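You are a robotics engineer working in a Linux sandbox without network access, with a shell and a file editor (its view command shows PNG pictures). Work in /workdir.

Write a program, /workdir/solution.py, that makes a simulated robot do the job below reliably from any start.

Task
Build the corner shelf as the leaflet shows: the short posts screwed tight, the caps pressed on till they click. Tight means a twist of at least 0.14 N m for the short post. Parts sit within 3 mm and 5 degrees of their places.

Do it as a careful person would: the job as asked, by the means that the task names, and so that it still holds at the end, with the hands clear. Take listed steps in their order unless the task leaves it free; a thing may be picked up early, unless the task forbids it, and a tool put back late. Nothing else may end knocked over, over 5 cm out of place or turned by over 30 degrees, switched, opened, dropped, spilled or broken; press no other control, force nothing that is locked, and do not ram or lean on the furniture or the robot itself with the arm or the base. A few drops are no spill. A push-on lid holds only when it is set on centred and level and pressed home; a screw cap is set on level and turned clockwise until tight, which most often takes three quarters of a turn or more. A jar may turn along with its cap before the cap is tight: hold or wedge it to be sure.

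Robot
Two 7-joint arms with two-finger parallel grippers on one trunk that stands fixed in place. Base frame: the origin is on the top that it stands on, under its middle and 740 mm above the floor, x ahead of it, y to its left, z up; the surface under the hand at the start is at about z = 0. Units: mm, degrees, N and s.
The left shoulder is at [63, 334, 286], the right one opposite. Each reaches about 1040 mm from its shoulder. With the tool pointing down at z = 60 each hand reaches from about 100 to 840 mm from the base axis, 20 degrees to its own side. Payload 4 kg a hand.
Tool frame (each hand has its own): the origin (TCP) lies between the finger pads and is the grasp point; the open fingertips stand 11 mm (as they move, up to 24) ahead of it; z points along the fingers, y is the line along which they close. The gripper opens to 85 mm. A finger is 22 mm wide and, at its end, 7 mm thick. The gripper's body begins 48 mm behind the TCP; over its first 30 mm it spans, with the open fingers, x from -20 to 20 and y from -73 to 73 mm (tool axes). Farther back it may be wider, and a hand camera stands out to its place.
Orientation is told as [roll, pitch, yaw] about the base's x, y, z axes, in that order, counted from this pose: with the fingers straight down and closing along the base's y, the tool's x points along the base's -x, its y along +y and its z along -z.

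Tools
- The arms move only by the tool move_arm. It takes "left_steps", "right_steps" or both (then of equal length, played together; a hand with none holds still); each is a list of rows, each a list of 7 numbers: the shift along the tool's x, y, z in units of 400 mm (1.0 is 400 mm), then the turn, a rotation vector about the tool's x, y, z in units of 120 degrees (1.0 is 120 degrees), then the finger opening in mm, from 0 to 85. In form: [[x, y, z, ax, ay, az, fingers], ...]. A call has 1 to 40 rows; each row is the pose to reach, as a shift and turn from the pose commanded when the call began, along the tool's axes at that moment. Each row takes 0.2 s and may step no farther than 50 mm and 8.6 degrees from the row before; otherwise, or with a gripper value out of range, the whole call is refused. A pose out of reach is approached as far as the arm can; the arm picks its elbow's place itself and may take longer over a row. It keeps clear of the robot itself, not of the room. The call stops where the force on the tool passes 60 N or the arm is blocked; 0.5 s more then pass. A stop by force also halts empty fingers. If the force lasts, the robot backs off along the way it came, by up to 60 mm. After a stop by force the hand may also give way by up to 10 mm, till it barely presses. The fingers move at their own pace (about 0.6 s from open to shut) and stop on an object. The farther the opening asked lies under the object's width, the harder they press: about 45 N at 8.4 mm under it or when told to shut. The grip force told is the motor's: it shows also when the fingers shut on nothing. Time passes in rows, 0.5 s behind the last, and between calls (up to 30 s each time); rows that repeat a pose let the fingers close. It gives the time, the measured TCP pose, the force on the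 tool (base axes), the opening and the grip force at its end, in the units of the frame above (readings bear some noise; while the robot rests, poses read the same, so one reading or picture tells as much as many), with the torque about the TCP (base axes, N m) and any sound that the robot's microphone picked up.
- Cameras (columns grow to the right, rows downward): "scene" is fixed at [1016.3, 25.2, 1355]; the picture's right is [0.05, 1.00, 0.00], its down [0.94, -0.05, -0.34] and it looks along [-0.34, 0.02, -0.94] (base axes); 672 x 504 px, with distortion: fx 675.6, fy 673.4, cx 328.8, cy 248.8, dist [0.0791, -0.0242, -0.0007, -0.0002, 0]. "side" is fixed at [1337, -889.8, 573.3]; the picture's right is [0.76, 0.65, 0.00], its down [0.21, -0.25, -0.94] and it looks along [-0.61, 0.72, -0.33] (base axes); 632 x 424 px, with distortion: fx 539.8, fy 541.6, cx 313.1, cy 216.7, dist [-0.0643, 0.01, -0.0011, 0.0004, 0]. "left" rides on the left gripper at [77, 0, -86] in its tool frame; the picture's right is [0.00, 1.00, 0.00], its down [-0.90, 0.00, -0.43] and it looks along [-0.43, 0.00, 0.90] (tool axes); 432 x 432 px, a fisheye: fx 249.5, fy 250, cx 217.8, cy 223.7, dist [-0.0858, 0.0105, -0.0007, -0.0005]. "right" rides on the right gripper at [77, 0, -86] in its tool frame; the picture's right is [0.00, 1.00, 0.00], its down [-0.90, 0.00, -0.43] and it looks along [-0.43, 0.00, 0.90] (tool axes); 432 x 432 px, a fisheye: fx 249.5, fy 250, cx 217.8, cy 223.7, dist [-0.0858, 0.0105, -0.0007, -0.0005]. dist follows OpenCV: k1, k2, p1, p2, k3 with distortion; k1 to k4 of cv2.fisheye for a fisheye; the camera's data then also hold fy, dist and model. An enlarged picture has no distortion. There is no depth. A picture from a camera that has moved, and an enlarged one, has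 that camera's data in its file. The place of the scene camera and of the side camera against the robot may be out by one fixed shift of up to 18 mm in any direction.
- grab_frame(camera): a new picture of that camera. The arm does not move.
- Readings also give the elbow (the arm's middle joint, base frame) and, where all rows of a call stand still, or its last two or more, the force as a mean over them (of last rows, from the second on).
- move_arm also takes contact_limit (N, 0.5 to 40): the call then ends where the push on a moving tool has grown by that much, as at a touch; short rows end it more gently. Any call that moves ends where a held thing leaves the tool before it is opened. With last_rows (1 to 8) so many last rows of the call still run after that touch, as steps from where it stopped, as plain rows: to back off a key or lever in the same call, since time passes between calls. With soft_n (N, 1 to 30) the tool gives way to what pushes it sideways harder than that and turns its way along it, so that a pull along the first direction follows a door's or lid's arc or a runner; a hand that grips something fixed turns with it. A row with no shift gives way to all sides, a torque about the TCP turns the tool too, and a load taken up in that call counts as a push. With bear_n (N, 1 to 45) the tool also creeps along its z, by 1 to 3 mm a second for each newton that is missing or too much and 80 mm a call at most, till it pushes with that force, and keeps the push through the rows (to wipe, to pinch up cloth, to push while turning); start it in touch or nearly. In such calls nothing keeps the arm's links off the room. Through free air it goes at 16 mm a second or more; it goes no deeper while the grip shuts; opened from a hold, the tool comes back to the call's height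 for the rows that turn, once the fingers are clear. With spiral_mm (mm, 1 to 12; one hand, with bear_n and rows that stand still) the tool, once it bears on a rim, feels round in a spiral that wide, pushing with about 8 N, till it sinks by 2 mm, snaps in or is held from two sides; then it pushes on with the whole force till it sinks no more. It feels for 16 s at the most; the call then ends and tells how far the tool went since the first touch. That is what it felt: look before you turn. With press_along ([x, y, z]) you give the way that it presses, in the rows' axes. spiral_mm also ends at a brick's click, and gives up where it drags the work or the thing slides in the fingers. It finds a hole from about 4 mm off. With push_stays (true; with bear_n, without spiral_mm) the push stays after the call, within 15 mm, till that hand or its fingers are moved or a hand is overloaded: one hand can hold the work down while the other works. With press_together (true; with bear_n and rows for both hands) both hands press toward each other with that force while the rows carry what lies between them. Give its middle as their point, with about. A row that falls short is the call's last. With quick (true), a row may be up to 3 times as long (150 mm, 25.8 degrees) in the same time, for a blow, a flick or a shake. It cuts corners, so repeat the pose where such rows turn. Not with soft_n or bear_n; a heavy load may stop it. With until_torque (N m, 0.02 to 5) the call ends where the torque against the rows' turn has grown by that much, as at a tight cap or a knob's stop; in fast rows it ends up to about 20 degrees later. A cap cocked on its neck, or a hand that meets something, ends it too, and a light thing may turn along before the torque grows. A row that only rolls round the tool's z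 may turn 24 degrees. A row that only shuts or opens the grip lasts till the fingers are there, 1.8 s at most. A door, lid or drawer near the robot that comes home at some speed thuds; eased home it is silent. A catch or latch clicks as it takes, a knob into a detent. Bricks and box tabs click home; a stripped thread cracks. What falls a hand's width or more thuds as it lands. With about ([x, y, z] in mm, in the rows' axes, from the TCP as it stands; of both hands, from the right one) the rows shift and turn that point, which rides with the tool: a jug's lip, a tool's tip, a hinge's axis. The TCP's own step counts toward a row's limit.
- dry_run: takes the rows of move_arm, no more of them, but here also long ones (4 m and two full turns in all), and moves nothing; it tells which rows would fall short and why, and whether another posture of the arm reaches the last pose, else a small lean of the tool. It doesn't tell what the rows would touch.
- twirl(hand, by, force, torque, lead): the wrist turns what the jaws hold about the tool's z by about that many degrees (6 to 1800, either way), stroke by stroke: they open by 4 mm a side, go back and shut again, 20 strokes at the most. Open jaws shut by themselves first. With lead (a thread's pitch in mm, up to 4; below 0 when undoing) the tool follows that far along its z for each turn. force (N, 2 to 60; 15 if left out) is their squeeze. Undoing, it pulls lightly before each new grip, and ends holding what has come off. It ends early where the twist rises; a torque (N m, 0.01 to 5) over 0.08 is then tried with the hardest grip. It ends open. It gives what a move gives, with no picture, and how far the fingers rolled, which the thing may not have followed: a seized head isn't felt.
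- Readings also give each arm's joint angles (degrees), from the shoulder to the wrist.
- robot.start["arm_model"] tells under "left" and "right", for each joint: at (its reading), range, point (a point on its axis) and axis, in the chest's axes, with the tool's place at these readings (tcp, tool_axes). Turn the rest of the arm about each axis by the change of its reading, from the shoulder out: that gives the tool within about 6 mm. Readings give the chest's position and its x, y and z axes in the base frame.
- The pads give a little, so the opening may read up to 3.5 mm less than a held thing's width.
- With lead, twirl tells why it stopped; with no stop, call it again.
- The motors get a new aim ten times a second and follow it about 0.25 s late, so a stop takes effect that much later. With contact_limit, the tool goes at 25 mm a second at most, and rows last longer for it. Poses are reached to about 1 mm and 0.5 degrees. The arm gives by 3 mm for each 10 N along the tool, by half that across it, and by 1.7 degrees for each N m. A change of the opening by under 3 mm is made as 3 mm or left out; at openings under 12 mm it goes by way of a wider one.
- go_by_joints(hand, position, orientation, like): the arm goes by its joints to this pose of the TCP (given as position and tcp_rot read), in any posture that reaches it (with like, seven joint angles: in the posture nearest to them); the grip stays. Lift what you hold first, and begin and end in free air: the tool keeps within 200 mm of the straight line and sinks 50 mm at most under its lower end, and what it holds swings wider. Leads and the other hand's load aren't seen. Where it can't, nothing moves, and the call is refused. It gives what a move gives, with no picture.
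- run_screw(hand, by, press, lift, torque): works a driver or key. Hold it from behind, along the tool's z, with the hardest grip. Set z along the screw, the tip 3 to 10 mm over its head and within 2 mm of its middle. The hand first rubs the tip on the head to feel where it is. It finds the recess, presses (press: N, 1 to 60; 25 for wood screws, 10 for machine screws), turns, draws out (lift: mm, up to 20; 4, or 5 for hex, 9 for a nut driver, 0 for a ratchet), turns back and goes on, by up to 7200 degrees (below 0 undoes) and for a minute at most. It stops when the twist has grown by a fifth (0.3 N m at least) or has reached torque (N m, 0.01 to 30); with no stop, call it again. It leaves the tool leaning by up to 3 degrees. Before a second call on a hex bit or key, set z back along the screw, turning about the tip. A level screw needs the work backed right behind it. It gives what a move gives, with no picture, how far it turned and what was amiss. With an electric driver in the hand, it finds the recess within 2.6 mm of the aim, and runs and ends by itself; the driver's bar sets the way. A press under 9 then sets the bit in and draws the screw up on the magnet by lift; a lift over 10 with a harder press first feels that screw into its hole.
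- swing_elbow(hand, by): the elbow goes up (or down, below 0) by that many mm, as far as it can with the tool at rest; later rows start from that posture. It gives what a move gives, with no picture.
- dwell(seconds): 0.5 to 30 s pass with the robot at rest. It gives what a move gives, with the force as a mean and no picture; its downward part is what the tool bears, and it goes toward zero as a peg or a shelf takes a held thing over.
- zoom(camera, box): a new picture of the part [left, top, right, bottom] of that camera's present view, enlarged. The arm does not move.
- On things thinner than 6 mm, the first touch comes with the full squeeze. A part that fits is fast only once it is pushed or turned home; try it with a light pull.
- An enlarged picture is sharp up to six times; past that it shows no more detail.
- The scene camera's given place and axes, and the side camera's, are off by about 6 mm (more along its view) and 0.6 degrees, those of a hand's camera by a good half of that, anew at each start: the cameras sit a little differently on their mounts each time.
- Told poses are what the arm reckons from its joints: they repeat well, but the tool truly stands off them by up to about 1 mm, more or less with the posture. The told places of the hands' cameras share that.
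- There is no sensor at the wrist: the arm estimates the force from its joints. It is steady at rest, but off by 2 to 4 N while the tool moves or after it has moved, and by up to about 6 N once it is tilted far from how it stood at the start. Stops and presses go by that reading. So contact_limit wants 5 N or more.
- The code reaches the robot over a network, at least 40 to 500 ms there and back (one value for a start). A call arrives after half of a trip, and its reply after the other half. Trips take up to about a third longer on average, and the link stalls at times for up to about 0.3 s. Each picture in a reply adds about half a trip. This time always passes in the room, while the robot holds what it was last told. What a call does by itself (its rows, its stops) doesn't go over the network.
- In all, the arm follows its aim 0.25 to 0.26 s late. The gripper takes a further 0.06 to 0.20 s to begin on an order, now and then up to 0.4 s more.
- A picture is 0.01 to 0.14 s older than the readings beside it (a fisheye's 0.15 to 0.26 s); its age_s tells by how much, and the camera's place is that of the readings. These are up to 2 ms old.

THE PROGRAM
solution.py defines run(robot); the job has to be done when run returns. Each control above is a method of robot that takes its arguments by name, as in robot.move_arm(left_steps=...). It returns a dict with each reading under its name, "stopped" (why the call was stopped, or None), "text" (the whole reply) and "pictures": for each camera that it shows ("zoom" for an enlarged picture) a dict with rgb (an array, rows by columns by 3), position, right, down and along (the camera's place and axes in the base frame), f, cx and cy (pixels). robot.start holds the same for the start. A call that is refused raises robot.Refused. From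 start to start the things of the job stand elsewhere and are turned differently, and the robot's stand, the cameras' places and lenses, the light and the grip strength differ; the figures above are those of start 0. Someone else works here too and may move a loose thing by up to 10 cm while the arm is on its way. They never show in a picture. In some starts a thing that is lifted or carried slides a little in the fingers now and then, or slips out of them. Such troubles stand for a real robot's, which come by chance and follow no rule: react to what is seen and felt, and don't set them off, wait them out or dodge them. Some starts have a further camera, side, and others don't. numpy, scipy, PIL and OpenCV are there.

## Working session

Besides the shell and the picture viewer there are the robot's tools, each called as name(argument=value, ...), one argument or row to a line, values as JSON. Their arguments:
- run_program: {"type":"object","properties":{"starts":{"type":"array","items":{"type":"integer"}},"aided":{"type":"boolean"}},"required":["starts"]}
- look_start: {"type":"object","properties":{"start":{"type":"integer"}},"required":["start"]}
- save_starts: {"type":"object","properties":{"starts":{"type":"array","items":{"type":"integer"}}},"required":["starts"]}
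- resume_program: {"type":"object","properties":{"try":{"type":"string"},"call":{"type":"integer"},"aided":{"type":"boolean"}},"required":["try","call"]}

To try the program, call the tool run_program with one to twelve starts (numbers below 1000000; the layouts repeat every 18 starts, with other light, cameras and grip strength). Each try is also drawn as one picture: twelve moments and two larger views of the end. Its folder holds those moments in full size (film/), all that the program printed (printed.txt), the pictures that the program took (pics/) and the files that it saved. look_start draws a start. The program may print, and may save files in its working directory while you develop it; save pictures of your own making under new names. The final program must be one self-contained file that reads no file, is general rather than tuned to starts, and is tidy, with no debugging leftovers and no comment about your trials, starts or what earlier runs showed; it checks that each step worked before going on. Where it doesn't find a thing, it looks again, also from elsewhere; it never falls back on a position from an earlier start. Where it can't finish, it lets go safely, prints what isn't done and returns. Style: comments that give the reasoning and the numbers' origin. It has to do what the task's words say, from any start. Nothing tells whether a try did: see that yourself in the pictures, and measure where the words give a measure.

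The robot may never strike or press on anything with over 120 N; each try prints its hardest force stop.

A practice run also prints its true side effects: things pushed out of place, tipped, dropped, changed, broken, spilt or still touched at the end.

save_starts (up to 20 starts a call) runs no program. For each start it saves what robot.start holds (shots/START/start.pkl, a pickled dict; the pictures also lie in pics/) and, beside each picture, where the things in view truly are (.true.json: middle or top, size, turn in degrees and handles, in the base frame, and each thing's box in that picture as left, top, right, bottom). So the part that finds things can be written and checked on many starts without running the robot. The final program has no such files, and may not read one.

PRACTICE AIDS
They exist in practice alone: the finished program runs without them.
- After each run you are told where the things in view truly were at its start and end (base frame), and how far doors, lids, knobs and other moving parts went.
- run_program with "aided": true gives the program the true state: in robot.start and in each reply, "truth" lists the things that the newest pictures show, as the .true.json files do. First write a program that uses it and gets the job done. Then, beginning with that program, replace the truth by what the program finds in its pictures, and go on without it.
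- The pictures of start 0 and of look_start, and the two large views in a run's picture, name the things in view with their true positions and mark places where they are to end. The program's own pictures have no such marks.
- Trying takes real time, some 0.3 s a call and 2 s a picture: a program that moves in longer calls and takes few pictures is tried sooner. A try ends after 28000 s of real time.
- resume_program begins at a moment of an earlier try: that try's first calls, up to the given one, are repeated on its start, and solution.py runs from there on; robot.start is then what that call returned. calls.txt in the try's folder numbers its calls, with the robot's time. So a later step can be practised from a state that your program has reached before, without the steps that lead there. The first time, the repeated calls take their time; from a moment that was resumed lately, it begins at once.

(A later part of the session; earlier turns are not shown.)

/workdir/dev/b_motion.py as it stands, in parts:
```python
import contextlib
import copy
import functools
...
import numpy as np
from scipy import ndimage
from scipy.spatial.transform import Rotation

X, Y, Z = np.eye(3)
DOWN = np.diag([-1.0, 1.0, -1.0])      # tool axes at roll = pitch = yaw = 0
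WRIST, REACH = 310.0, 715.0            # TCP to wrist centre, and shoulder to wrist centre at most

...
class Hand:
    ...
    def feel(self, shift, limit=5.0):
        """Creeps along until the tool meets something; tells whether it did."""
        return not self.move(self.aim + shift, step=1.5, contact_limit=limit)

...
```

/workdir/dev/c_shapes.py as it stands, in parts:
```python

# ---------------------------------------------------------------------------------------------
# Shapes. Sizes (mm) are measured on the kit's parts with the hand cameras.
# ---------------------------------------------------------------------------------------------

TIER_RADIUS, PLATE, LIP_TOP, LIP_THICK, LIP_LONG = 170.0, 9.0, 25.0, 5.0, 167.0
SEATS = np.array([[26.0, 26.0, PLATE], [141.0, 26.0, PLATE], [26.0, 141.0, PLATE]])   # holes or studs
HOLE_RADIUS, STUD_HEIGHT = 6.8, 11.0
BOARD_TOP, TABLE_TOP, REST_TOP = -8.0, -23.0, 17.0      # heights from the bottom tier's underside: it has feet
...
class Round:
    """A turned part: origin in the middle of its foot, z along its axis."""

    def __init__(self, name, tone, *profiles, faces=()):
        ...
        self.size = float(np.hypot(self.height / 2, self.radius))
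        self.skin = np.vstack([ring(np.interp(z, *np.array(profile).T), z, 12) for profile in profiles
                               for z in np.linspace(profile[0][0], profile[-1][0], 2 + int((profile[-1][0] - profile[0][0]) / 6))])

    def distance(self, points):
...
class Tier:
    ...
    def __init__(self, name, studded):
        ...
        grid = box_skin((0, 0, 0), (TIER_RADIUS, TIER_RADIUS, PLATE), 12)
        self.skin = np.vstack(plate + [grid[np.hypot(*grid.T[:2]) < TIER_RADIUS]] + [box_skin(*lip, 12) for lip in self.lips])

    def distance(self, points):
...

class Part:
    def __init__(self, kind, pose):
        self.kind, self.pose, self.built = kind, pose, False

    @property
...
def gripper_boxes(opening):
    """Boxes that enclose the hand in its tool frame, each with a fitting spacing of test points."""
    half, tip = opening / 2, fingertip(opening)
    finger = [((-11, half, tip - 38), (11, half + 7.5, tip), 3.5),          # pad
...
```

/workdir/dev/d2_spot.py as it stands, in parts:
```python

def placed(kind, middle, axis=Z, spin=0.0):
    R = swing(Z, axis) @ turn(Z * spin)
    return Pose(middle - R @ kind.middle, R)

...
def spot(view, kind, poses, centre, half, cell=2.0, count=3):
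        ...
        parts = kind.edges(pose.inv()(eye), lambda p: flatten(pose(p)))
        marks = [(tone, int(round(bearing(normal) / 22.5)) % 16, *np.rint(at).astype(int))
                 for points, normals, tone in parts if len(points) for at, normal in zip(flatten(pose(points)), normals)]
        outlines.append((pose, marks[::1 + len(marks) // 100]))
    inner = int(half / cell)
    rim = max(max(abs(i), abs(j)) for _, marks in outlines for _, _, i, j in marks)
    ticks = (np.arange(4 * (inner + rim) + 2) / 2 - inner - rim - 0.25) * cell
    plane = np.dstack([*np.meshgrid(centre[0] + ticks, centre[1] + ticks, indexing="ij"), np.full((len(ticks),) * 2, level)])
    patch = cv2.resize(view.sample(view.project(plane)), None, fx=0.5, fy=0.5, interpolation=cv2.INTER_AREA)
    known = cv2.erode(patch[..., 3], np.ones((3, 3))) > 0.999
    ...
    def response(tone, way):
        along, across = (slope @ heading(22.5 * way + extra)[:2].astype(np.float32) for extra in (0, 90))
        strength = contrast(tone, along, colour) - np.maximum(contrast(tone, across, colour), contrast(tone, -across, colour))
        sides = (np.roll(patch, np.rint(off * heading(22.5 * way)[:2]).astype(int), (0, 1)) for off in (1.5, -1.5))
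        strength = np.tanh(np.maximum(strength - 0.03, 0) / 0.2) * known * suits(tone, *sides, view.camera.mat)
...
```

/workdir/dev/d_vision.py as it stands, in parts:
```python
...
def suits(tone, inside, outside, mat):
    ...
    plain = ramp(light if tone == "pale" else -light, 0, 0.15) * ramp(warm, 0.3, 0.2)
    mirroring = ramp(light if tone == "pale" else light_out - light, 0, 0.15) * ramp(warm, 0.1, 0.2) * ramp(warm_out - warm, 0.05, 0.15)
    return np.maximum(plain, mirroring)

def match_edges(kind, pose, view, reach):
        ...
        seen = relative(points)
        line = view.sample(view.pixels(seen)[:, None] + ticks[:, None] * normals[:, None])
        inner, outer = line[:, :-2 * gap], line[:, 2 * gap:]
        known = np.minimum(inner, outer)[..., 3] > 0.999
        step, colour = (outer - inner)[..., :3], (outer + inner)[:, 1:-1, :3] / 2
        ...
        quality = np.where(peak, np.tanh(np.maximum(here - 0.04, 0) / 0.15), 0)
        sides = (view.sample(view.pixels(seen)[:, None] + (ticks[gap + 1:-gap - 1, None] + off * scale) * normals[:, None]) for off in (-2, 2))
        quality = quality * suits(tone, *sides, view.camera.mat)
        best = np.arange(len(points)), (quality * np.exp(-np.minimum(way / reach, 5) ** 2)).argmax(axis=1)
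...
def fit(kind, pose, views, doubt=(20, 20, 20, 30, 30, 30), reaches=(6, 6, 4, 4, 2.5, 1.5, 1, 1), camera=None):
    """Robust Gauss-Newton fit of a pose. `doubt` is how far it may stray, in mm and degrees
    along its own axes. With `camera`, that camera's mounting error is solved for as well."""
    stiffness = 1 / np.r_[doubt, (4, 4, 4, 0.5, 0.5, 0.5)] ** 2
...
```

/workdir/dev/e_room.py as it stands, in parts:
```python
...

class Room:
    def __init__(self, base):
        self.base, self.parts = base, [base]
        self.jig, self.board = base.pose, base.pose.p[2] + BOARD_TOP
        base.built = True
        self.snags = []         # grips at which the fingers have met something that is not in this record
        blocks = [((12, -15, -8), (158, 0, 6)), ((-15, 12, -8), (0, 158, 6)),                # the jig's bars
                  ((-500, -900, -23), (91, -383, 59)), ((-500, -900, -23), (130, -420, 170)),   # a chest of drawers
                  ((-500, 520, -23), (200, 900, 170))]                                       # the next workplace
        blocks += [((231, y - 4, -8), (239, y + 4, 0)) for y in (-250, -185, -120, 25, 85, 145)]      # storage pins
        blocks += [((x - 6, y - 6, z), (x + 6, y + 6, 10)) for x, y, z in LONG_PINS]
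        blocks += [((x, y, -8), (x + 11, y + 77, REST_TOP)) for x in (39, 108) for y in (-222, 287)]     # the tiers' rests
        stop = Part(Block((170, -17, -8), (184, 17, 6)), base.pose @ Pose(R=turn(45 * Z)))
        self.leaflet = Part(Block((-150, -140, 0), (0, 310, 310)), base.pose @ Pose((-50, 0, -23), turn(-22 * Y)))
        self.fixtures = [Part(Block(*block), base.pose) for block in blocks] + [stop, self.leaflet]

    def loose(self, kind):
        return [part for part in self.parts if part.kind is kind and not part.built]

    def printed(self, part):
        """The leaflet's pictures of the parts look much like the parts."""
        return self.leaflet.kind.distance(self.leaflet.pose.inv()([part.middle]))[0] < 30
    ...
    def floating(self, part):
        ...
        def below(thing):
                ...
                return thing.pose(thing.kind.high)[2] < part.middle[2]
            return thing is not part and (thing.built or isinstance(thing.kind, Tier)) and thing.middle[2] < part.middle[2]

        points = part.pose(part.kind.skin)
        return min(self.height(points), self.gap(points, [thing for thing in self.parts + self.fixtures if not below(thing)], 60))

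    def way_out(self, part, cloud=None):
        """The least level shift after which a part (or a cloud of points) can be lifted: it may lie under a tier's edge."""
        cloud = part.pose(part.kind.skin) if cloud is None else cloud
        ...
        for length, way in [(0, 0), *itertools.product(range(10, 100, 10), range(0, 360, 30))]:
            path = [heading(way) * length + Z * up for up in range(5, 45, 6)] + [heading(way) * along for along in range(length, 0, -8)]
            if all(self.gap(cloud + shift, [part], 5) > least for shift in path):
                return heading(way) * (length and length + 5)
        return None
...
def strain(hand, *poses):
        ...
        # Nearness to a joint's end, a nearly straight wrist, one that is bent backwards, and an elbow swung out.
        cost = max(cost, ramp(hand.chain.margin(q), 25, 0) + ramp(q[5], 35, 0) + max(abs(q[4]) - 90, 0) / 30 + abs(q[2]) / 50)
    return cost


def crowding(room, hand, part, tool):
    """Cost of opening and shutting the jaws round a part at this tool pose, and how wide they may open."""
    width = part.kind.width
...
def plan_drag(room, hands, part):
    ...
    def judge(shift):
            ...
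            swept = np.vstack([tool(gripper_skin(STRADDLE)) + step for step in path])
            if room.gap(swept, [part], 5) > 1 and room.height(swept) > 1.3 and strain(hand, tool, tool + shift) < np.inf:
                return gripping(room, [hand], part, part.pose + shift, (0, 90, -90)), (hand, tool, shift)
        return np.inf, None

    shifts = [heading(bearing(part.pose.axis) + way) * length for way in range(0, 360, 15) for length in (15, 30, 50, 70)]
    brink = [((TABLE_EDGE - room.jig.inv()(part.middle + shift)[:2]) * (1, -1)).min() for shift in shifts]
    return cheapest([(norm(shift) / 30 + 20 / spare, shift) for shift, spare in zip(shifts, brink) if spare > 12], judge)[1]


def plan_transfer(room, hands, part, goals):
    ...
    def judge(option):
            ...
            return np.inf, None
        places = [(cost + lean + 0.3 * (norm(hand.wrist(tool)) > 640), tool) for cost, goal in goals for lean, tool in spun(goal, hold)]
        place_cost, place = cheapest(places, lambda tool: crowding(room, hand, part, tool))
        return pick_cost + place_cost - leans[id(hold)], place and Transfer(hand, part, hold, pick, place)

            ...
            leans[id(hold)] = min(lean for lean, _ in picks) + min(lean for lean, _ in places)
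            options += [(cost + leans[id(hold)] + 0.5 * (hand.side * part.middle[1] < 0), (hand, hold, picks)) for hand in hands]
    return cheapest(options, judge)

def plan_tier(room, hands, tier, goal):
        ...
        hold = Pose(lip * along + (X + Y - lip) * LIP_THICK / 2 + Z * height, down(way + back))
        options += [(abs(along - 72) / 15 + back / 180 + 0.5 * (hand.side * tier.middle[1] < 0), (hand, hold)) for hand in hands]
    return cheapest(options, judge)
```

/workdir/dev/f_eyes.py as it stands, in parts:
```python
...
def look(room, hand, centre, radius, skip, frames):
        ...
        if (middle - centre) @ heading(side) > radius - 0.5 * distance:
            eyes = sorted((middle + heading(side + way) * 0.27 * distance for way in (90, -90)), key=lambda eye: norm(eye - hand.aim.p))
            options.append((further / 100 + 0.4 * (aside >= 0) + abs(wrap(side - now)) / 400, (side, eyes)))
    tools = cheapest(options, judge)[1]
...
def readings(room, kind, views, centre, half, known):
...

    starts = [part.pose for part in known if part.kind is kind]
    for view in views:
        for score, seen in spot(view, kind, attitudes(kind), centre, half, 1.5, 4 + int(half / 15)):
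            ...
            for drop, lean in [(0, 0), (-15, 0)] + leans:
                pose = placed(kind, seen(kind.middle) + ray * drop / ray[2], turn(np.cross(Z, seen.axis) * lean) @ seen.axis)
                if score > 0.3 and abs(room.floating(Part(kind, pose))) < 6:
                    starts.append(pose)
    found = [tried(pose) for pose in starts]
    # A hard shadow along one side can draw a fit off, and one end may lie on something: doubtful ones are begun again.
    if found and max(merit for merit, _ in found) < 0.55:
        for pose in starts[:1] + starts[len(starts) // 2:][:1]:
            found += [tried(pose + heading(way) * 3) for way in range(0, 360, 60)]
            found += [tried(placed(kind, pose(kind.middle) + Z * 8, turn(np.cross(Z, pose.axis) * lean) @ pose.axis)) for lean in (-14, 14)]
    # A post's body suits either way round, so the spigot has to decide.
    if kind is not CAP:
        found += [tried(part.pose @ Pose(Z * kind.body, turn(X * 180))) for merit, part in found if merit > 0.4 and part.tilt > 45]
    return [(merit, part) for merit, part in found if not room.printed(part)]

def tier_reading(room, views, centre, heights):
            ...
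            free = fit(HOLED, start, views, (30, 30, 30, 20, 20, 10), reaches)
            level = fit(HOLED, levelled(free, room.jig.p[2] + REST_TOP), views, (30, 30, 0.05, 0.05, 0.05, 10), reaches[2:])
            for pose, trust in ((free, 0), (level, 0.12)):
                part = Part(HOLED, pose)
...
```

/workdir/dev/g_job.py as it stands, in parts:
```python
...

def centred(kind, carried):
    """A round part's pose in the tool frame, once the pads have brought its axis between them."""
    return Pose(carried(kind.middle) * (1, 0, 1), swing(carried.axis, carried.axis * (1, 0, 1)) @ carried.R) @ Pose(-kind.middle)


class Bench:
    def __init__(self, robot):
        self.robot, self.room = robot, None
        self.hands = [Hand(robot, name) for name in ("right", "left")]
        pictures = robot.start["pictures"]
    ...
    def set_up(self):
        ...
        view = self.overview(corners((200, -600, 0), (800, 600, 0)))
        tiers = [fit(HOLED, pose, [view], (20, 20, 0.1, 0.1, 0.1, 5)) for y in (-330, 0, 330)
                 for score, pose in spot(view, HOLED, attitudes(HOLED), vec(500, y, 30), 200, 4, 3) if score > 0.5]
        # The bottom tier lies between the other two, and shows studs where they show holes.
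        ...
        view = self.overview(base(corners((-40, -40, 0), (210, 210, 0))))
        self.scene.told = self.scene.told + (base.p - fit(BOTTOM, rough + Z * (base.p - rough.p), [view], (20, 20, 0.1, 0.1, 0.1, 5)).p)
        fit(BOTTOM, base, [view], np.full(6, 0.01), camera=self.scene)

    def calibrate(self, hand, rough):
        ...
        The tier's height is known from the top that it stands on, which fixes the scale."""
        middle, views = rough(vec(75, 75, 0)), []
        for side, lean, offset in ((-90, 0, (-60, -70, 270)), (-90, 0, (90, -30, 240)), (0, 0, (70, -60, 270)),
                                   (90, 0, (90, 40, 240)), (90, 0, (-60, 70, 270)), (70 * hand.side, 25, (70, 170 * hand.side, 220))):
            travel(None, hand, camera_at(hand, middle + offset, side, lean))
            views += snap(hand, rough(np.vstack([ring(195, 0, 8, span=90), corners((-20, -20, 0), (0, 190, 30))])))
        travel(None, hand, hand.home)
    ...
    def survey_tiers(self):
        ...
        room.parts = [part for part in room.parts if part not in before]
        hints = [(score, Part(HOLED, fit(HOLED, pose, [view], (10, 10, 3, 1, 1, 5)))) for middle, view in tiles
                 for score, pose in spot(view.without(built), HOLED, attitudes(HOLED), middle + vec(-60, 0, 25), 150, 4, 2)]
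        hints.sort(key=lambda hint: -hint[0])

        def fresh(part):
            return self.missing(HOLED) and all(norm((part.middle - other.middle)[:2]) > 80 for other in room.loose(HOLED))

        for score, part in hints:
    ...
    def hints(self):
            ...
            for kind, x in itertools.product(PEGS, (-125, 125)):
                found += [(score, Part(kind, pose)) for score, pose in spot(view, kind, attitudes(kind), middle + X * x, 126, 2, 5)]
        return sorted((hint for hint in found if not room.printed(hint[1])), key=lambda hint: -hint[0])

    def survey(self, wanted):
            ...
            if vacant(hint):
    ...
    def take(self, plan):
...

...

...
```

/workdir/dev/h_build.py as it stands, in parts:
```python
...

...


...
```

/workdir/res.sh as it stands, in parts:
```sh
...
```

```bash
cd /workdir/dev && mkdir -p old025 && cp b_motion.py c_shapes.py d_vision.py d2_spot.py e_room.py f_eyes.py g_job.py h_build.py old025/ && cat > /tmp/e2.py <<'E'
exec(open('/tmp/ed.py').read())
f='b_motion.py'
sub(f,'import contextlib\n','''"""Builds the corner shelf of the leaflet.

The order is the leaflet's: three short posts are screwed onto the studs of the bottom tier, which lies in
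its jig; then come a holed tier, three long posts, the other holed tier, and three caps pressed till they click.

Parts are found by fitting their outlines to enlarged pictures. The scene camera tells where to look, and the
hand cameras, calibrated on the bottom tier at the outset, measure. Each grip is chosen for how the part lies
and what is next to it; a part that lies badly is first stood up, or slid into the open. Parts are set on by
feel, and every step is checked in pictures. After a mishap the hands are freed, everything is looked at anew,
and the work goes on from what is seen.

Units are mm, degrees, N and N m. Poses are in the base frame unless said otherwise.
"""
import contextlib
''')
sub(f,'''from scipy import ndimage\n''','')
sub(f,'''X, Y, Z = np.eye(3)
''','''
# ---------------------------------------------------------------------------------------------
# Poses and the arms.
# ---------------------------------------------------------------------------------------------

X, Y, Z = np.eye(3)
''')
sub(f,'''WRIST, REACH = 310.0, 715.0            # TCP to wrist centre, and shoulder to wrist centre at most''',
'''WRIST, REACH = 310.0, 715.0            # from the arm's model: TCP to wrist centre, and shoulder to that at most''')
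sub(f,'''        """Creeps along until the tool meets something; tells whether it did."""''',
'''        """Creeps along until the tool meets something, and tells whether it did. Under 5 N the estimate is noise."""''')

f='c_shapes.py'
sub(f,'''        self.skin = np.vstack([ring(np.interp(z, *np.array(profile).T), z, 12) for profile in profiles
                               for z in np.linspace(profile[0][0], profile[-1][0], 2 + int((profile[-1][0] - profile[0][0]) / 6))])
''','''        tables = [np.array(profile).T for profile in profiles]
        self.skin = np.vstack([ring(np.interp(z, heights, radii), z, 12) for heights, radii in tables
                               for z in np.linspace(heights[0], heights[-1], 2 + int(np.ptp(heights) / 6))])
''')
sub(f,'''    """A turned part: origin in the middle of its foot, z along its axis."""''',
'''    """A turned part: origin in the middle of its foot, z along its axis. Each profile is a convex piece, as
    (height, radius) pairs. Its tone tells how it shows in pictures; its skin is points on it, to test for room."""''')
sub(f,'''        self.skin = np.vstack(plate + [grid[np.hypot(*grid.T[:2]) < TIER_RADIUS]] + [box_skin(*lip, 12) for lip in self.lips])
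''','''        faces = grid[np.hypot(*grid.T[:2]) < TIER_RADIUS]
        self.skin = np.vstack(plate + [faces] + [box_skin(*lip, 12) for lip in self.lips])
''')
sub(f,'''class Part:
''','''class Part:
    """A thing of some kind at a pose; `built` once it belongs to the shelf."""

''')
sub(f,'''    """Boxes that enclose the hand in its tool frame, each with a fitting spacing of test points."""''',
'''    """Boxes that enclose the hand in its tool frame, each with a fitting spacing of test points.
    The sizes are the data sheet's, and beyond these measured in pictures of the hand."""''')

f='d_vision.py'
sub(f,'''    mirroring = ramp(light if tone == "pale" else light_out - light, 0, 0.15) * ramp(warm, 0.1, 0.2) * ramp(warm_out - warm, 0.05, 0.15)
''','''    by_wood = ramp(warm, 0.1, 0.2) * ramp(warm_out - warm, 0.05, 0.15)
    mirroring = ramp(light if tone == "pale" else light_out - light, 0, 0.15) * by_wood
''')
sub(f,'''        sides = (view.sample(view.pixels(seen)[:, None] + (ticks[gap + 1:-gap - 1, None] + off * scale) * normals[:, None]) for off in (-2, 2))
''','''        sides = (view.sample(pixels + (ticks[gap + 1:-gap - 1, None] + off * scale) * normals[:, None])
                 for off in (-2, 2))
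''')
sub(f,'''        line = view.sample(view.pixels(seen)[:, None] + ticks[:, None] * normals[:, None])
        inner, outer = line[:, :-2 * gap], line[:, 2 * gap:]
''','''        pixels = view.pixels(seen)[:, None]
        across = view.sample(pixels + ticks[:, None] * normals[:, None])
        inner, outer = across[:, :-2 * gap], across[:, 2 * gap:]
''')
sub(f,'''    along its own axes. With `camera`, that camera's mounting error is solved for as well."""''',
'''    along its own axes. With `camera`, that camera's mounting error (about 4 mm and half a degree
    by the data sheet) is solved for as well."""''')

f='d2_spot.py'
sub(f,'''def placed(kind, middle, axis=Z, spin=0.0):
''','''def placed(kind, middle, axis=Z, spin=0.0):
    """The pose of a part with this middle and this axis."""
''')
sub(f,'''        marks = [(tone, int(round(bearing(normal) / 22.5)) % 16, *np.rint(at).astype(int))
                 for points, normals, tone in parts if len(points) for at, normal in zip(flatten(pose(points)), normals)]
''','''        marks = [(tone, int(round(bearing(normal) / 22.5)) % 16, *np.rint(at).astype(int))
                 for points, normals, tone in parts if len(points)
                 for at, normal in zip(flatten(pose(points)), normals)]
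''')
sub(f,'''    plane = np.dstack([*np.meshgrid(centre[0] + ticks, centre[1] + ticks, indexing="ij"), np.full((len(ticks),) * 2, level)])
''','''    plane = np.stack(np.meshgrid(centre[0] + ticks, centre[1] + ticks, [level], indexing="ij"), -1)[:, :, 0]
''')
sub(f,'''        strength = contrast(tone, along, colour) - np.maximum(contrast(tone, across, colour), contrast(tone, -across, colour))
''','''        crosswise = np.maximum(contrast(tone, across, colour), contrast(tone, -across, colour))
        strength = contrast(tone, along, colour) - crosswise
''')

f='e_room.py'
between(f,'class Room:','    def loose(self','''class Room:
    """The parts where they were last seen, and the furniture. That is laid out from the bottom tier's corner,
    as measured in pictures: jig, pins and rests are fixed to the kit board."""

    def __init__(self, base):
        self.base, self.parts = base, [base]
        self.jig, self.board = base.pose, base.pose.p[2] + BOARD_TOP
        base.built = True
        self.snags = []         # grips at which the fingers have met something that is not in this record
        bars = [((12, -15, -8), (158, 0, 6)), ((-15, 12, -8), (0, 158, 6))]
        drawers = [((-500, -900, -23), (91, -383, 59)), ((-500, -900, -23), (130, -420, 170))]
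        next_bench = [((-500, 520, -23), (200, 900, 170))]
        pins = [((231, y - 4, -8), (239, y + 4, 0)) for y in (-250, -185, -120, 25, 85, 145)]
        pins += [((x - 6, y - 6, z), (x + 6, y + 6, 10)) for x, y, z in LONG_PINS]
        rests = [((x, y, -8), (x + 11, y + 77, REST_TOP)) for x in (39, 108) for y in (-222, 287)]
        stop = Part(Block((170, -17, -8), (184, 17, 6)), base.pose @ Pose(R=turn(45 * Z)))
        self.leaflet = Part(Block((-150, -140, 0), (0, 310, 310)), base.pose @ Pose((-50, 0, -23), turn(-22 * Y)))
        self.fixtures = [Part(Block(*block), base.pose) for block in bars + drawers + next_bench + pins + rests]
        self.fixtures += [stop, self.leaflet]

''')
sub(f,'''            return thing is not part and (thing.built or isinstance(thing.kind, Tier)) and thing.middle[2] < part.middle[2]

        points = part.pose(part.kind.skin)
        return min(self.height(points), self.gap(points, [thing for thing in self.parts + self.fixtures if not below(thing)], 60))
''','''            solid = thing.built or isinstance(thing.kind, Tier)
            return thing is not part and solid and thing.middle[2] < part.middle[2]

        points, others = part.pose(part.kind.skin), [thing for thing in self.parts + self.fixtures if not below(thing)]
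        return min(self.height(points), self.gap(points, others, 60))
''')
sub(f,'''        """The least level shift after which a part (or a cloud of points) can be lifted: it may lie under a tier's edge."""''',
'''        """The least level shift after which a part, or a cloud of points, can be lifted from under a tier's edge."""''')
sub(f,'''            path = [heading(way) * length + Z * up for up in range(5, 45, 6)] + [heading(way) * along for along in range(length, 0, -8)]
''','''            path = [heading(way) * length + Z * up for up in range(5, 45, 6)]
            path += [heading(way) * along for along in range(length, 0, -8)]
''')
sub(f,'''        cost = max(cost, ramp(hand.chain.margin(q), 25, 0) + ramp(q[5], 35, 0) + max(abs(q[4]) - 90, 0) / 30 + abs(q[2]) / 50)
''','''        costs = ramp(hand.chain.margin(q), 25, 0), ramp(q[5], 35, 0), max(abs(q[4]) - 90, 0) / 30, abs(q[2]) / 50
        cost = max(cost, sum(costs))
''')
sub(f,'''            if room.gap(swept, [part], 5) > 1 and room.height(swept) > 1.3 and strain(hand, tool, tool + shift) < np.inf:
''','''            clear = room.gap(swept, [part], 5) > 1 and room.height(swept) > 1.3
            if clear and strain(hand, tool, tool + shift) < np.inf:
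''')
sub(f,'''    shifts = [heading(bearing(part.pose.axis) + way) * length for way in range(0, 360, 15) for length in (15, 30, 50, 70)]
    brink = [((TABLE_EDGE - room.jig.inv()(part.middle + shift)[:2]) * (1, -1)).min() for shift in shifts]
    return cheapest([(norm(shift) / 30 + 20 / spare, shift) for shift, spare in zip(shifts, brink) if spare > 12], judge)[1]
''','''    options = []
    for way, length in itertools.product(range(0, 360, 15), (15, 30, 50, 70)):
        shift = heading(bearing(part.pose.axis) + way) * length
        spare = ((TABLE_EDGE - room.jig.inv()(part.middle + shift)[:2]) * (1, -1)).min()
        if spare > 12:
            options.append((length / 30 + 20 / spare, shift))
    return cheapest(options, judge)[1]
''')
sub(f,'''        places = [(cost + lean + 0.3 * (norm(hand.wrist(tool)) > 640), tool) for cost, goal in goals for lean, tool in spun(goal, hold)]
''','''        places = [(cost + lean + 0.3 * (norm(hand.wrist(tool)) > 640), tool)
                  for cost, goal in goals for lean, tool in spun(goal, hold)]
''')
sub(f,'''            options += [(cost + leans[id(hold)] + 0.5 * (hand.side * part.middle[1] < 0), (hand, hold, picks)) for hand in hands]
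''','''            options += [(cost + leans[id(hold)] + crossing(hand, part), (hand, hold, picks)) for hand in hands]
''')
sub(f,'''        options += [(abs(along - 72) / 15 + back / 180 + 0.5 * (hand.side * tier.middle[1] < 0), (hand, hold)) for hand in hands]
''','''        options += [(abs(along - 72) / 15 + back / 180 + crossing(hand, tier), (hand, hold)) for hand in hands]
''')
sub(f,'''def crowding(room, hand, part, tool):
    """Cost of opening and shutting the jaws round a part at this tool pose, and how wide they may open."""''',
'''def crossing(hand, part):
    """Cost of reaching over to the other arm's side."""
    return 0.5 * (hand.side * part.middle[1] < 0)


def crowding(room, hand, part, tool):
    """Cost of opening and shutting the jaws round a part at this tool pose, and how wide they may open.
    Poses are reached to about 1 mm, so that is the least room that the hand is given."""''')

f='f_eyes.py'
sub(f,'''            eyes = sorted((middle + heading(side + way) * 0.27 * distance for way in (90, -90)), key=lambda eye: norm(eye - hand.aim.p))
''','''            eyes = [middle + heading(side + way) * 0.27 * distance for way in (90, -90)]
            eyes.sort(key=lambda eye: norm(eye - hand.aim.p))
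''')
sub(f,'''    starts = [part.pose for part in known if part.kind is kind]
''','''    def leaning(pose, shift, lean):
        return placed(kind, pose(kind.middle) + shift, turn(np.cross(Z, pose.axis) * lean) @ pose.axis)

    starts = [part.pose for part in known if part.kind is kind]
''')
sub(f,'''                pose = placed(kind, seen(kind.middle) + ray * drop / ray[2], turn(np.cross(Z, seen.axis) * lean) @ seen.axis)
''','''                pose = leaning(seen, ray * drop / ray[2], lean)
''')
sub(f,'''    # A hard shadow along one side can draw a fit off, and one end may lie on something: doubtful ones are begun again.
''','''    # A hard shadow along one side can draw a fit off, and one end may lie on something: poor fits are begun again.
''')
sub(f,'''            found += [tried(placed(kind, pose(kind.middle) + Z * 8, turn(np.cross(Z, pose.axis) * lean) @ pose.axis)) for lean in (-14, 14)]
''','''            found += [tried(leaning(pose, Z * 8, lean)) for lean in (-14, 14)]
''')
sub(f,'''        found += [tried(part.pose @ Pose(Z * kind.body, turn(X * 180))) for merit, part in found if merit > 0.4 and part.tilt > 45]
''','''        flip = Pose(Z * kind.body, turn(X * 180))
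        found += [tried(part.pose @ flip) for merit, part in found if merit > 0.4 and part.tilt > 45]
''')
sub(f,'''            level = fit(HOLED, levelled(free, room.jig.p[2] + REST_TOP), views, (30, 30, 0.05, 0.05, 0.05, 10), reaches[2:])
''','''            level = levelled(free, room.jig.p[2] + REST_TOP)
            level = fit(HOLED, level, views, (30, 30, 0.05, 0.05, 0.05, 10), reaches[2:])
''')

f='g_job.py'
sub(f,'''    return Pose(carried(kind.middle) * (1, 0, 1), swing(carried.axis, carried.axis * (1, 0, 1)) @ carried.R) @ Pose(-kind.middle)
''','''    R = swing(carried.axis, carried.axis * (1, 0, 1)) @ carried.R
    return Pose(carried(kind.middle) * (1, 0, 1), R) @ Pose(-kind.middle)
''')
sub(f,'''class Bench:
''','''class Bench:
    """Both hands and the cameras, and the record of the room that they keep up."""

''')
sub(f,'''        tiers = [fit(HOLED, pose, [view], (20, 20, 0.1, 0.1, 0.1, 5)) for y in (-330, 0, 330)
''','''        on_level = (20, 20, 0.1, 0.1, 0.1, 5)
        tiers = [fit(HOLED, pose, [view], on_level) for y in (-330, 0, 330)
''')
sub(f,'''        self.scene.told = self.scene.told + (base.p - fit(BOTTOM, rough + Z * (base.p - rough.p), [view], (20, 20, 0.1, 0.1, 0.1, 5)).p)
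''','''        # The scene camera's told place may be out by 18 mm: that shift is taken out first, then the small rest.
        self.scene.told = self.scene.told + (base.p - fit(BOTTOM, rough + Z * (base.p - rough.p), [view], on_level).p)
''')
sub(f,'''        middle, views = rough(vec(75, 75, 0)), []
        for side, lean, offset in ((-90, 0, (-60, -70, 270)), (-90, 0, (90, -30, 240)), (0, 0, (70, -60, 270)),
                                   (90, 0, (90, 40, 240)), (90, 0, (-60, 70, 270)), (70 * hand.side, 25, (70, 170 * hand.side, 220))):
''','''        middle, views = rough(vec(75, 75, 0)), []
        for side, lean, offset in ((-90, 0, (-60, -70, 270)), (-90, 0, (90, -30, 240)), (0, 0, (70, -60, 270)),
                                   (90, 0, (90, 40, 240)), (90, 0, (-60, 70, 270)),
                                   (70 * hand.side, 25, (70, 170 * hand.side, 220))):
''')
sub(f,'''        hints = [(score, Part(HOLED, fit(HOLED, pose, [view], (10, 10, 3, 1, 1, 5)))) for middle, view in tiles
                 for score, pose in spot(view.without(built), HOLED, attitudes(HOLED), middle + vec(-60, 0, 25), 150, 4, 2)]
        hints.sort(key=lambda hint: -hint[0])

        def fresh(part):
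            return self.missing(HOLED) and all(norm((part.middle - other.middle)[:2]) > 80 for other in room.loose(HOLED))
''','''        hints = []
        for middle, view in tiles:
            found = spot(view.without(built), HOLED, attitudes(HOLED), middle + vec(-60, 0, 25), 150, 4, 2)
            hints += [(score, Part(HOLED, fit(HOLED, pose, [view], (10, 10, 3, 1, 1, 5)))) for score, pose in found]
        hints.sort(key=lambda hint: -hint[0])

        def fresh(part):
            return self.missing(HOLED) and all(level_way(part, other) > 80 for other in room.loose(HOLED))
''')
sub(f,'''def centred(kind, carried):''','''def level_way(a, b):
    """How far apart two parts lie, seen from above."""
    return norm((a.middle - b.middle)[:2])


def centred(kind, carried):''')
sub(f,'''                found += [(score, Part(kind, pose)) for score, pose in spot(view, kind, attitudes(kind), middle + X * x, 126, 2, 5)]
''','''                found += [(score, Part(kind, pose))
                          for score, pose in spot(view, kind, attitudes(kind), middle + X * x, 126, 2, 5)]
''')
sub(f,'''norm((hint.middle - part.middle)[:2]) < 12''','level_way(hint, part) < 12')
sub(f,'''        for hint in tall + [hint for hint in likely if hint.kind is LONG and hint.tilt < 10][:len(room.loose(LONG)) + self.missing(LONG)]:
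''','''        upright = [hint for hint in likely if hint.kind is LONG and hint.tilt < 10]
        for hint in tall + upright[:len(room.loose(LONG)) + self.missing(LONG)]:
''')
sub(f,'''        top = max((part for part in room.parts if part.built and isinstance(part.kind, Tier)), key=lambda tier: tier.middle[2])
        further = [(tier.middle, 75) for tier in [top] + room.loose(HOLED)]
        further += [(vec(*hint.middle[:2], room.board), 45) for _, hint in hints if hint.kind is wanted and vacant(hint)][:5]
''','''        tiers = [part for part in room.parts if part.built and isinstance(part.kind, Tier)]
        further = [(tier.middle, 75) for tier in [max(tiers, key=lambda tier: tier.middle[2])] + room.loose(HOLED)]
        faint = [hint for _, hint in hints if hint.kind is wanted and vacant(hint)]
        further += [(vec(*hint.middle[:2], room.board), 45) for hint in faint[:5]]
''')
sub(f,'''            shift = room.way_out(part, np.vstack([part.pose(part.kind.skin), hand.pose(gripper_skin(round(hand.width)))]))
''','''            cloud = np.vstack([part.pose(part.kind.skin), hand.pose(gripper_skin(round(hand.width)))])
            shift = room.way_out(part, cloud)
''')
sub(f,'''            merits = [support(kind, pose, views) + trust for pose, trust in zip(poses, [0.22, 0.17] + [0] * len(starts))]
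''','''            trusts = [0.22, 0.17] + [0] * len(starts)
            merits = [support(kind, pose, views) + trust for pose, trust in zip(poses, trusts)]
''')
sub(f,'''        """The handiest part is taken first, which may free the others; but before all one that has fallen onto a tier."""''',
'''        """The handiest part is taken first, which may free the others; but before all one that lies on a tier."""''')
sub(f,'''        return cost + (10 if shift is None else norm(shift) / 10) + part.tilt / 30 - 20 * (room.floor(part.middle)[2] > room.board)
''','''        on_tier = room.floor(part.middle)[2] > room.board
        return cost + (10 if shift is None else norm(shift) / 10) + part.tilt / 30 - 20 * on_tier
''')
sub(f,'''            poses = [placed(kind, spot + Z * kind.radius, heading(way)) for spot in room.free_places(part) for way in range(90, 271, 45)]
''','''            poses = [placed(kind, spot + Z * kind.radius, heading(way))
                     for spot in room.free_places(part) for way in range(90, 271, 45)]
''')

f='h_build.py'
sub(f,'''        posts = [part for part in room.parts if part.built and part.kind in PEGS and part.middle[2] > tier.pose.p[2] - 60]
''','''        posts = [part for part in room.parts
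                 if part.built and part.kind in PEGS and part.middle[2] > tier.pose.p[2] - 60]
''')
sub(f,'''        options = [(0.5 * (hand is not self.busy) + abs(wrap(bearing(tool.R[:, 0]) - bearing(hand.aim.R[:, 0]))) / 400, (hand, tool))
                   for hand in self.hands for _, tool in spun(Pose(part.pose.p), hold)]
''','''        options = []
        for hand, (_, tool) in itertools.product(self.hands, spun(Pose(part.pose.p), hold)):
            roll = abs(wrap(bearing(tool.R[:, 0]) - bearing(hand.aim.R[:, 0])))
            options.append((0.5 * (hand is not self.busy) + roll / 400, (hand, tool)))
''')
sub(f,'''            self.set_down(self.take_tier(tier, max(rests, key=lambda rest: room.gap(rest(HOLED.skin), [tier] + room.fixtures, 60))))
''','''            free = max(rests, key=lambda rest: room.gap(rest(HOLED.skin), [tier] + room.fixtures, 60))
            self.set_down(self.take_tier(tier, free))
''')
sub(f,'''class Job(Bench):
''','''class Job(Bench):
    """The shelf's places in the leaflet's order, and how each is filled."""

''')
sub(f,'''        except Exception as error:
''','''        except Exception as error:      # a refused call or a fit that breaks down must not leave a part in mid-air
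''')
E
python3 /tmp/e2.py && grep -n ndimage *.py | head; awk 'length>120{print FILENAME":"FNR": "length}' b_motion.py c_shapes.py d_vision.py d2_spot.py e_room.py f_eyes.py g_job.py h_build.py; cd .. && ./res.sh && python3 /tmp/t3.py | head -4
```

```text
meas.py:48:    v=ndimage.map_coordinates(F,[q[...,1],q[...,0]],order=1,cval=np.nan)
meas.py:54:    f=feat(p); p['F']=np.clip(f,0.05,0.6); p['dark']=ndimage.binary_dilation((cv2.GaussianBlur(p['rgb'],(0,0),2).max(2)<110)&(abs(f-0.05)<0.12)&(np.arange(432)[:,None]>250),iterations=6) if p['tag'] in('base','tier') else np.zeros((432,432),bool)
025_start15/dbg/028_inspect_tier H[ 439.4 -203.7   43.1] t4 b-0 ->0.65 H[ 438.7 -203.9   48.8] t0 b-1 float -0.0 2.3s
   confirm H[ 436.6 -203.2   48.9] t0 b-0 0.811552585616906
   confirm H[ 436.6 -203.2   48.9] t0 b-0 0.8263243866270125
025_start15/dbg/035_inspect_tier H[ 441.7 -204.2   43.5] t4 b0 ->0.65 H[ 441.2 -204.6   48.8] t0 b-1 float -0.0 2.3s
```

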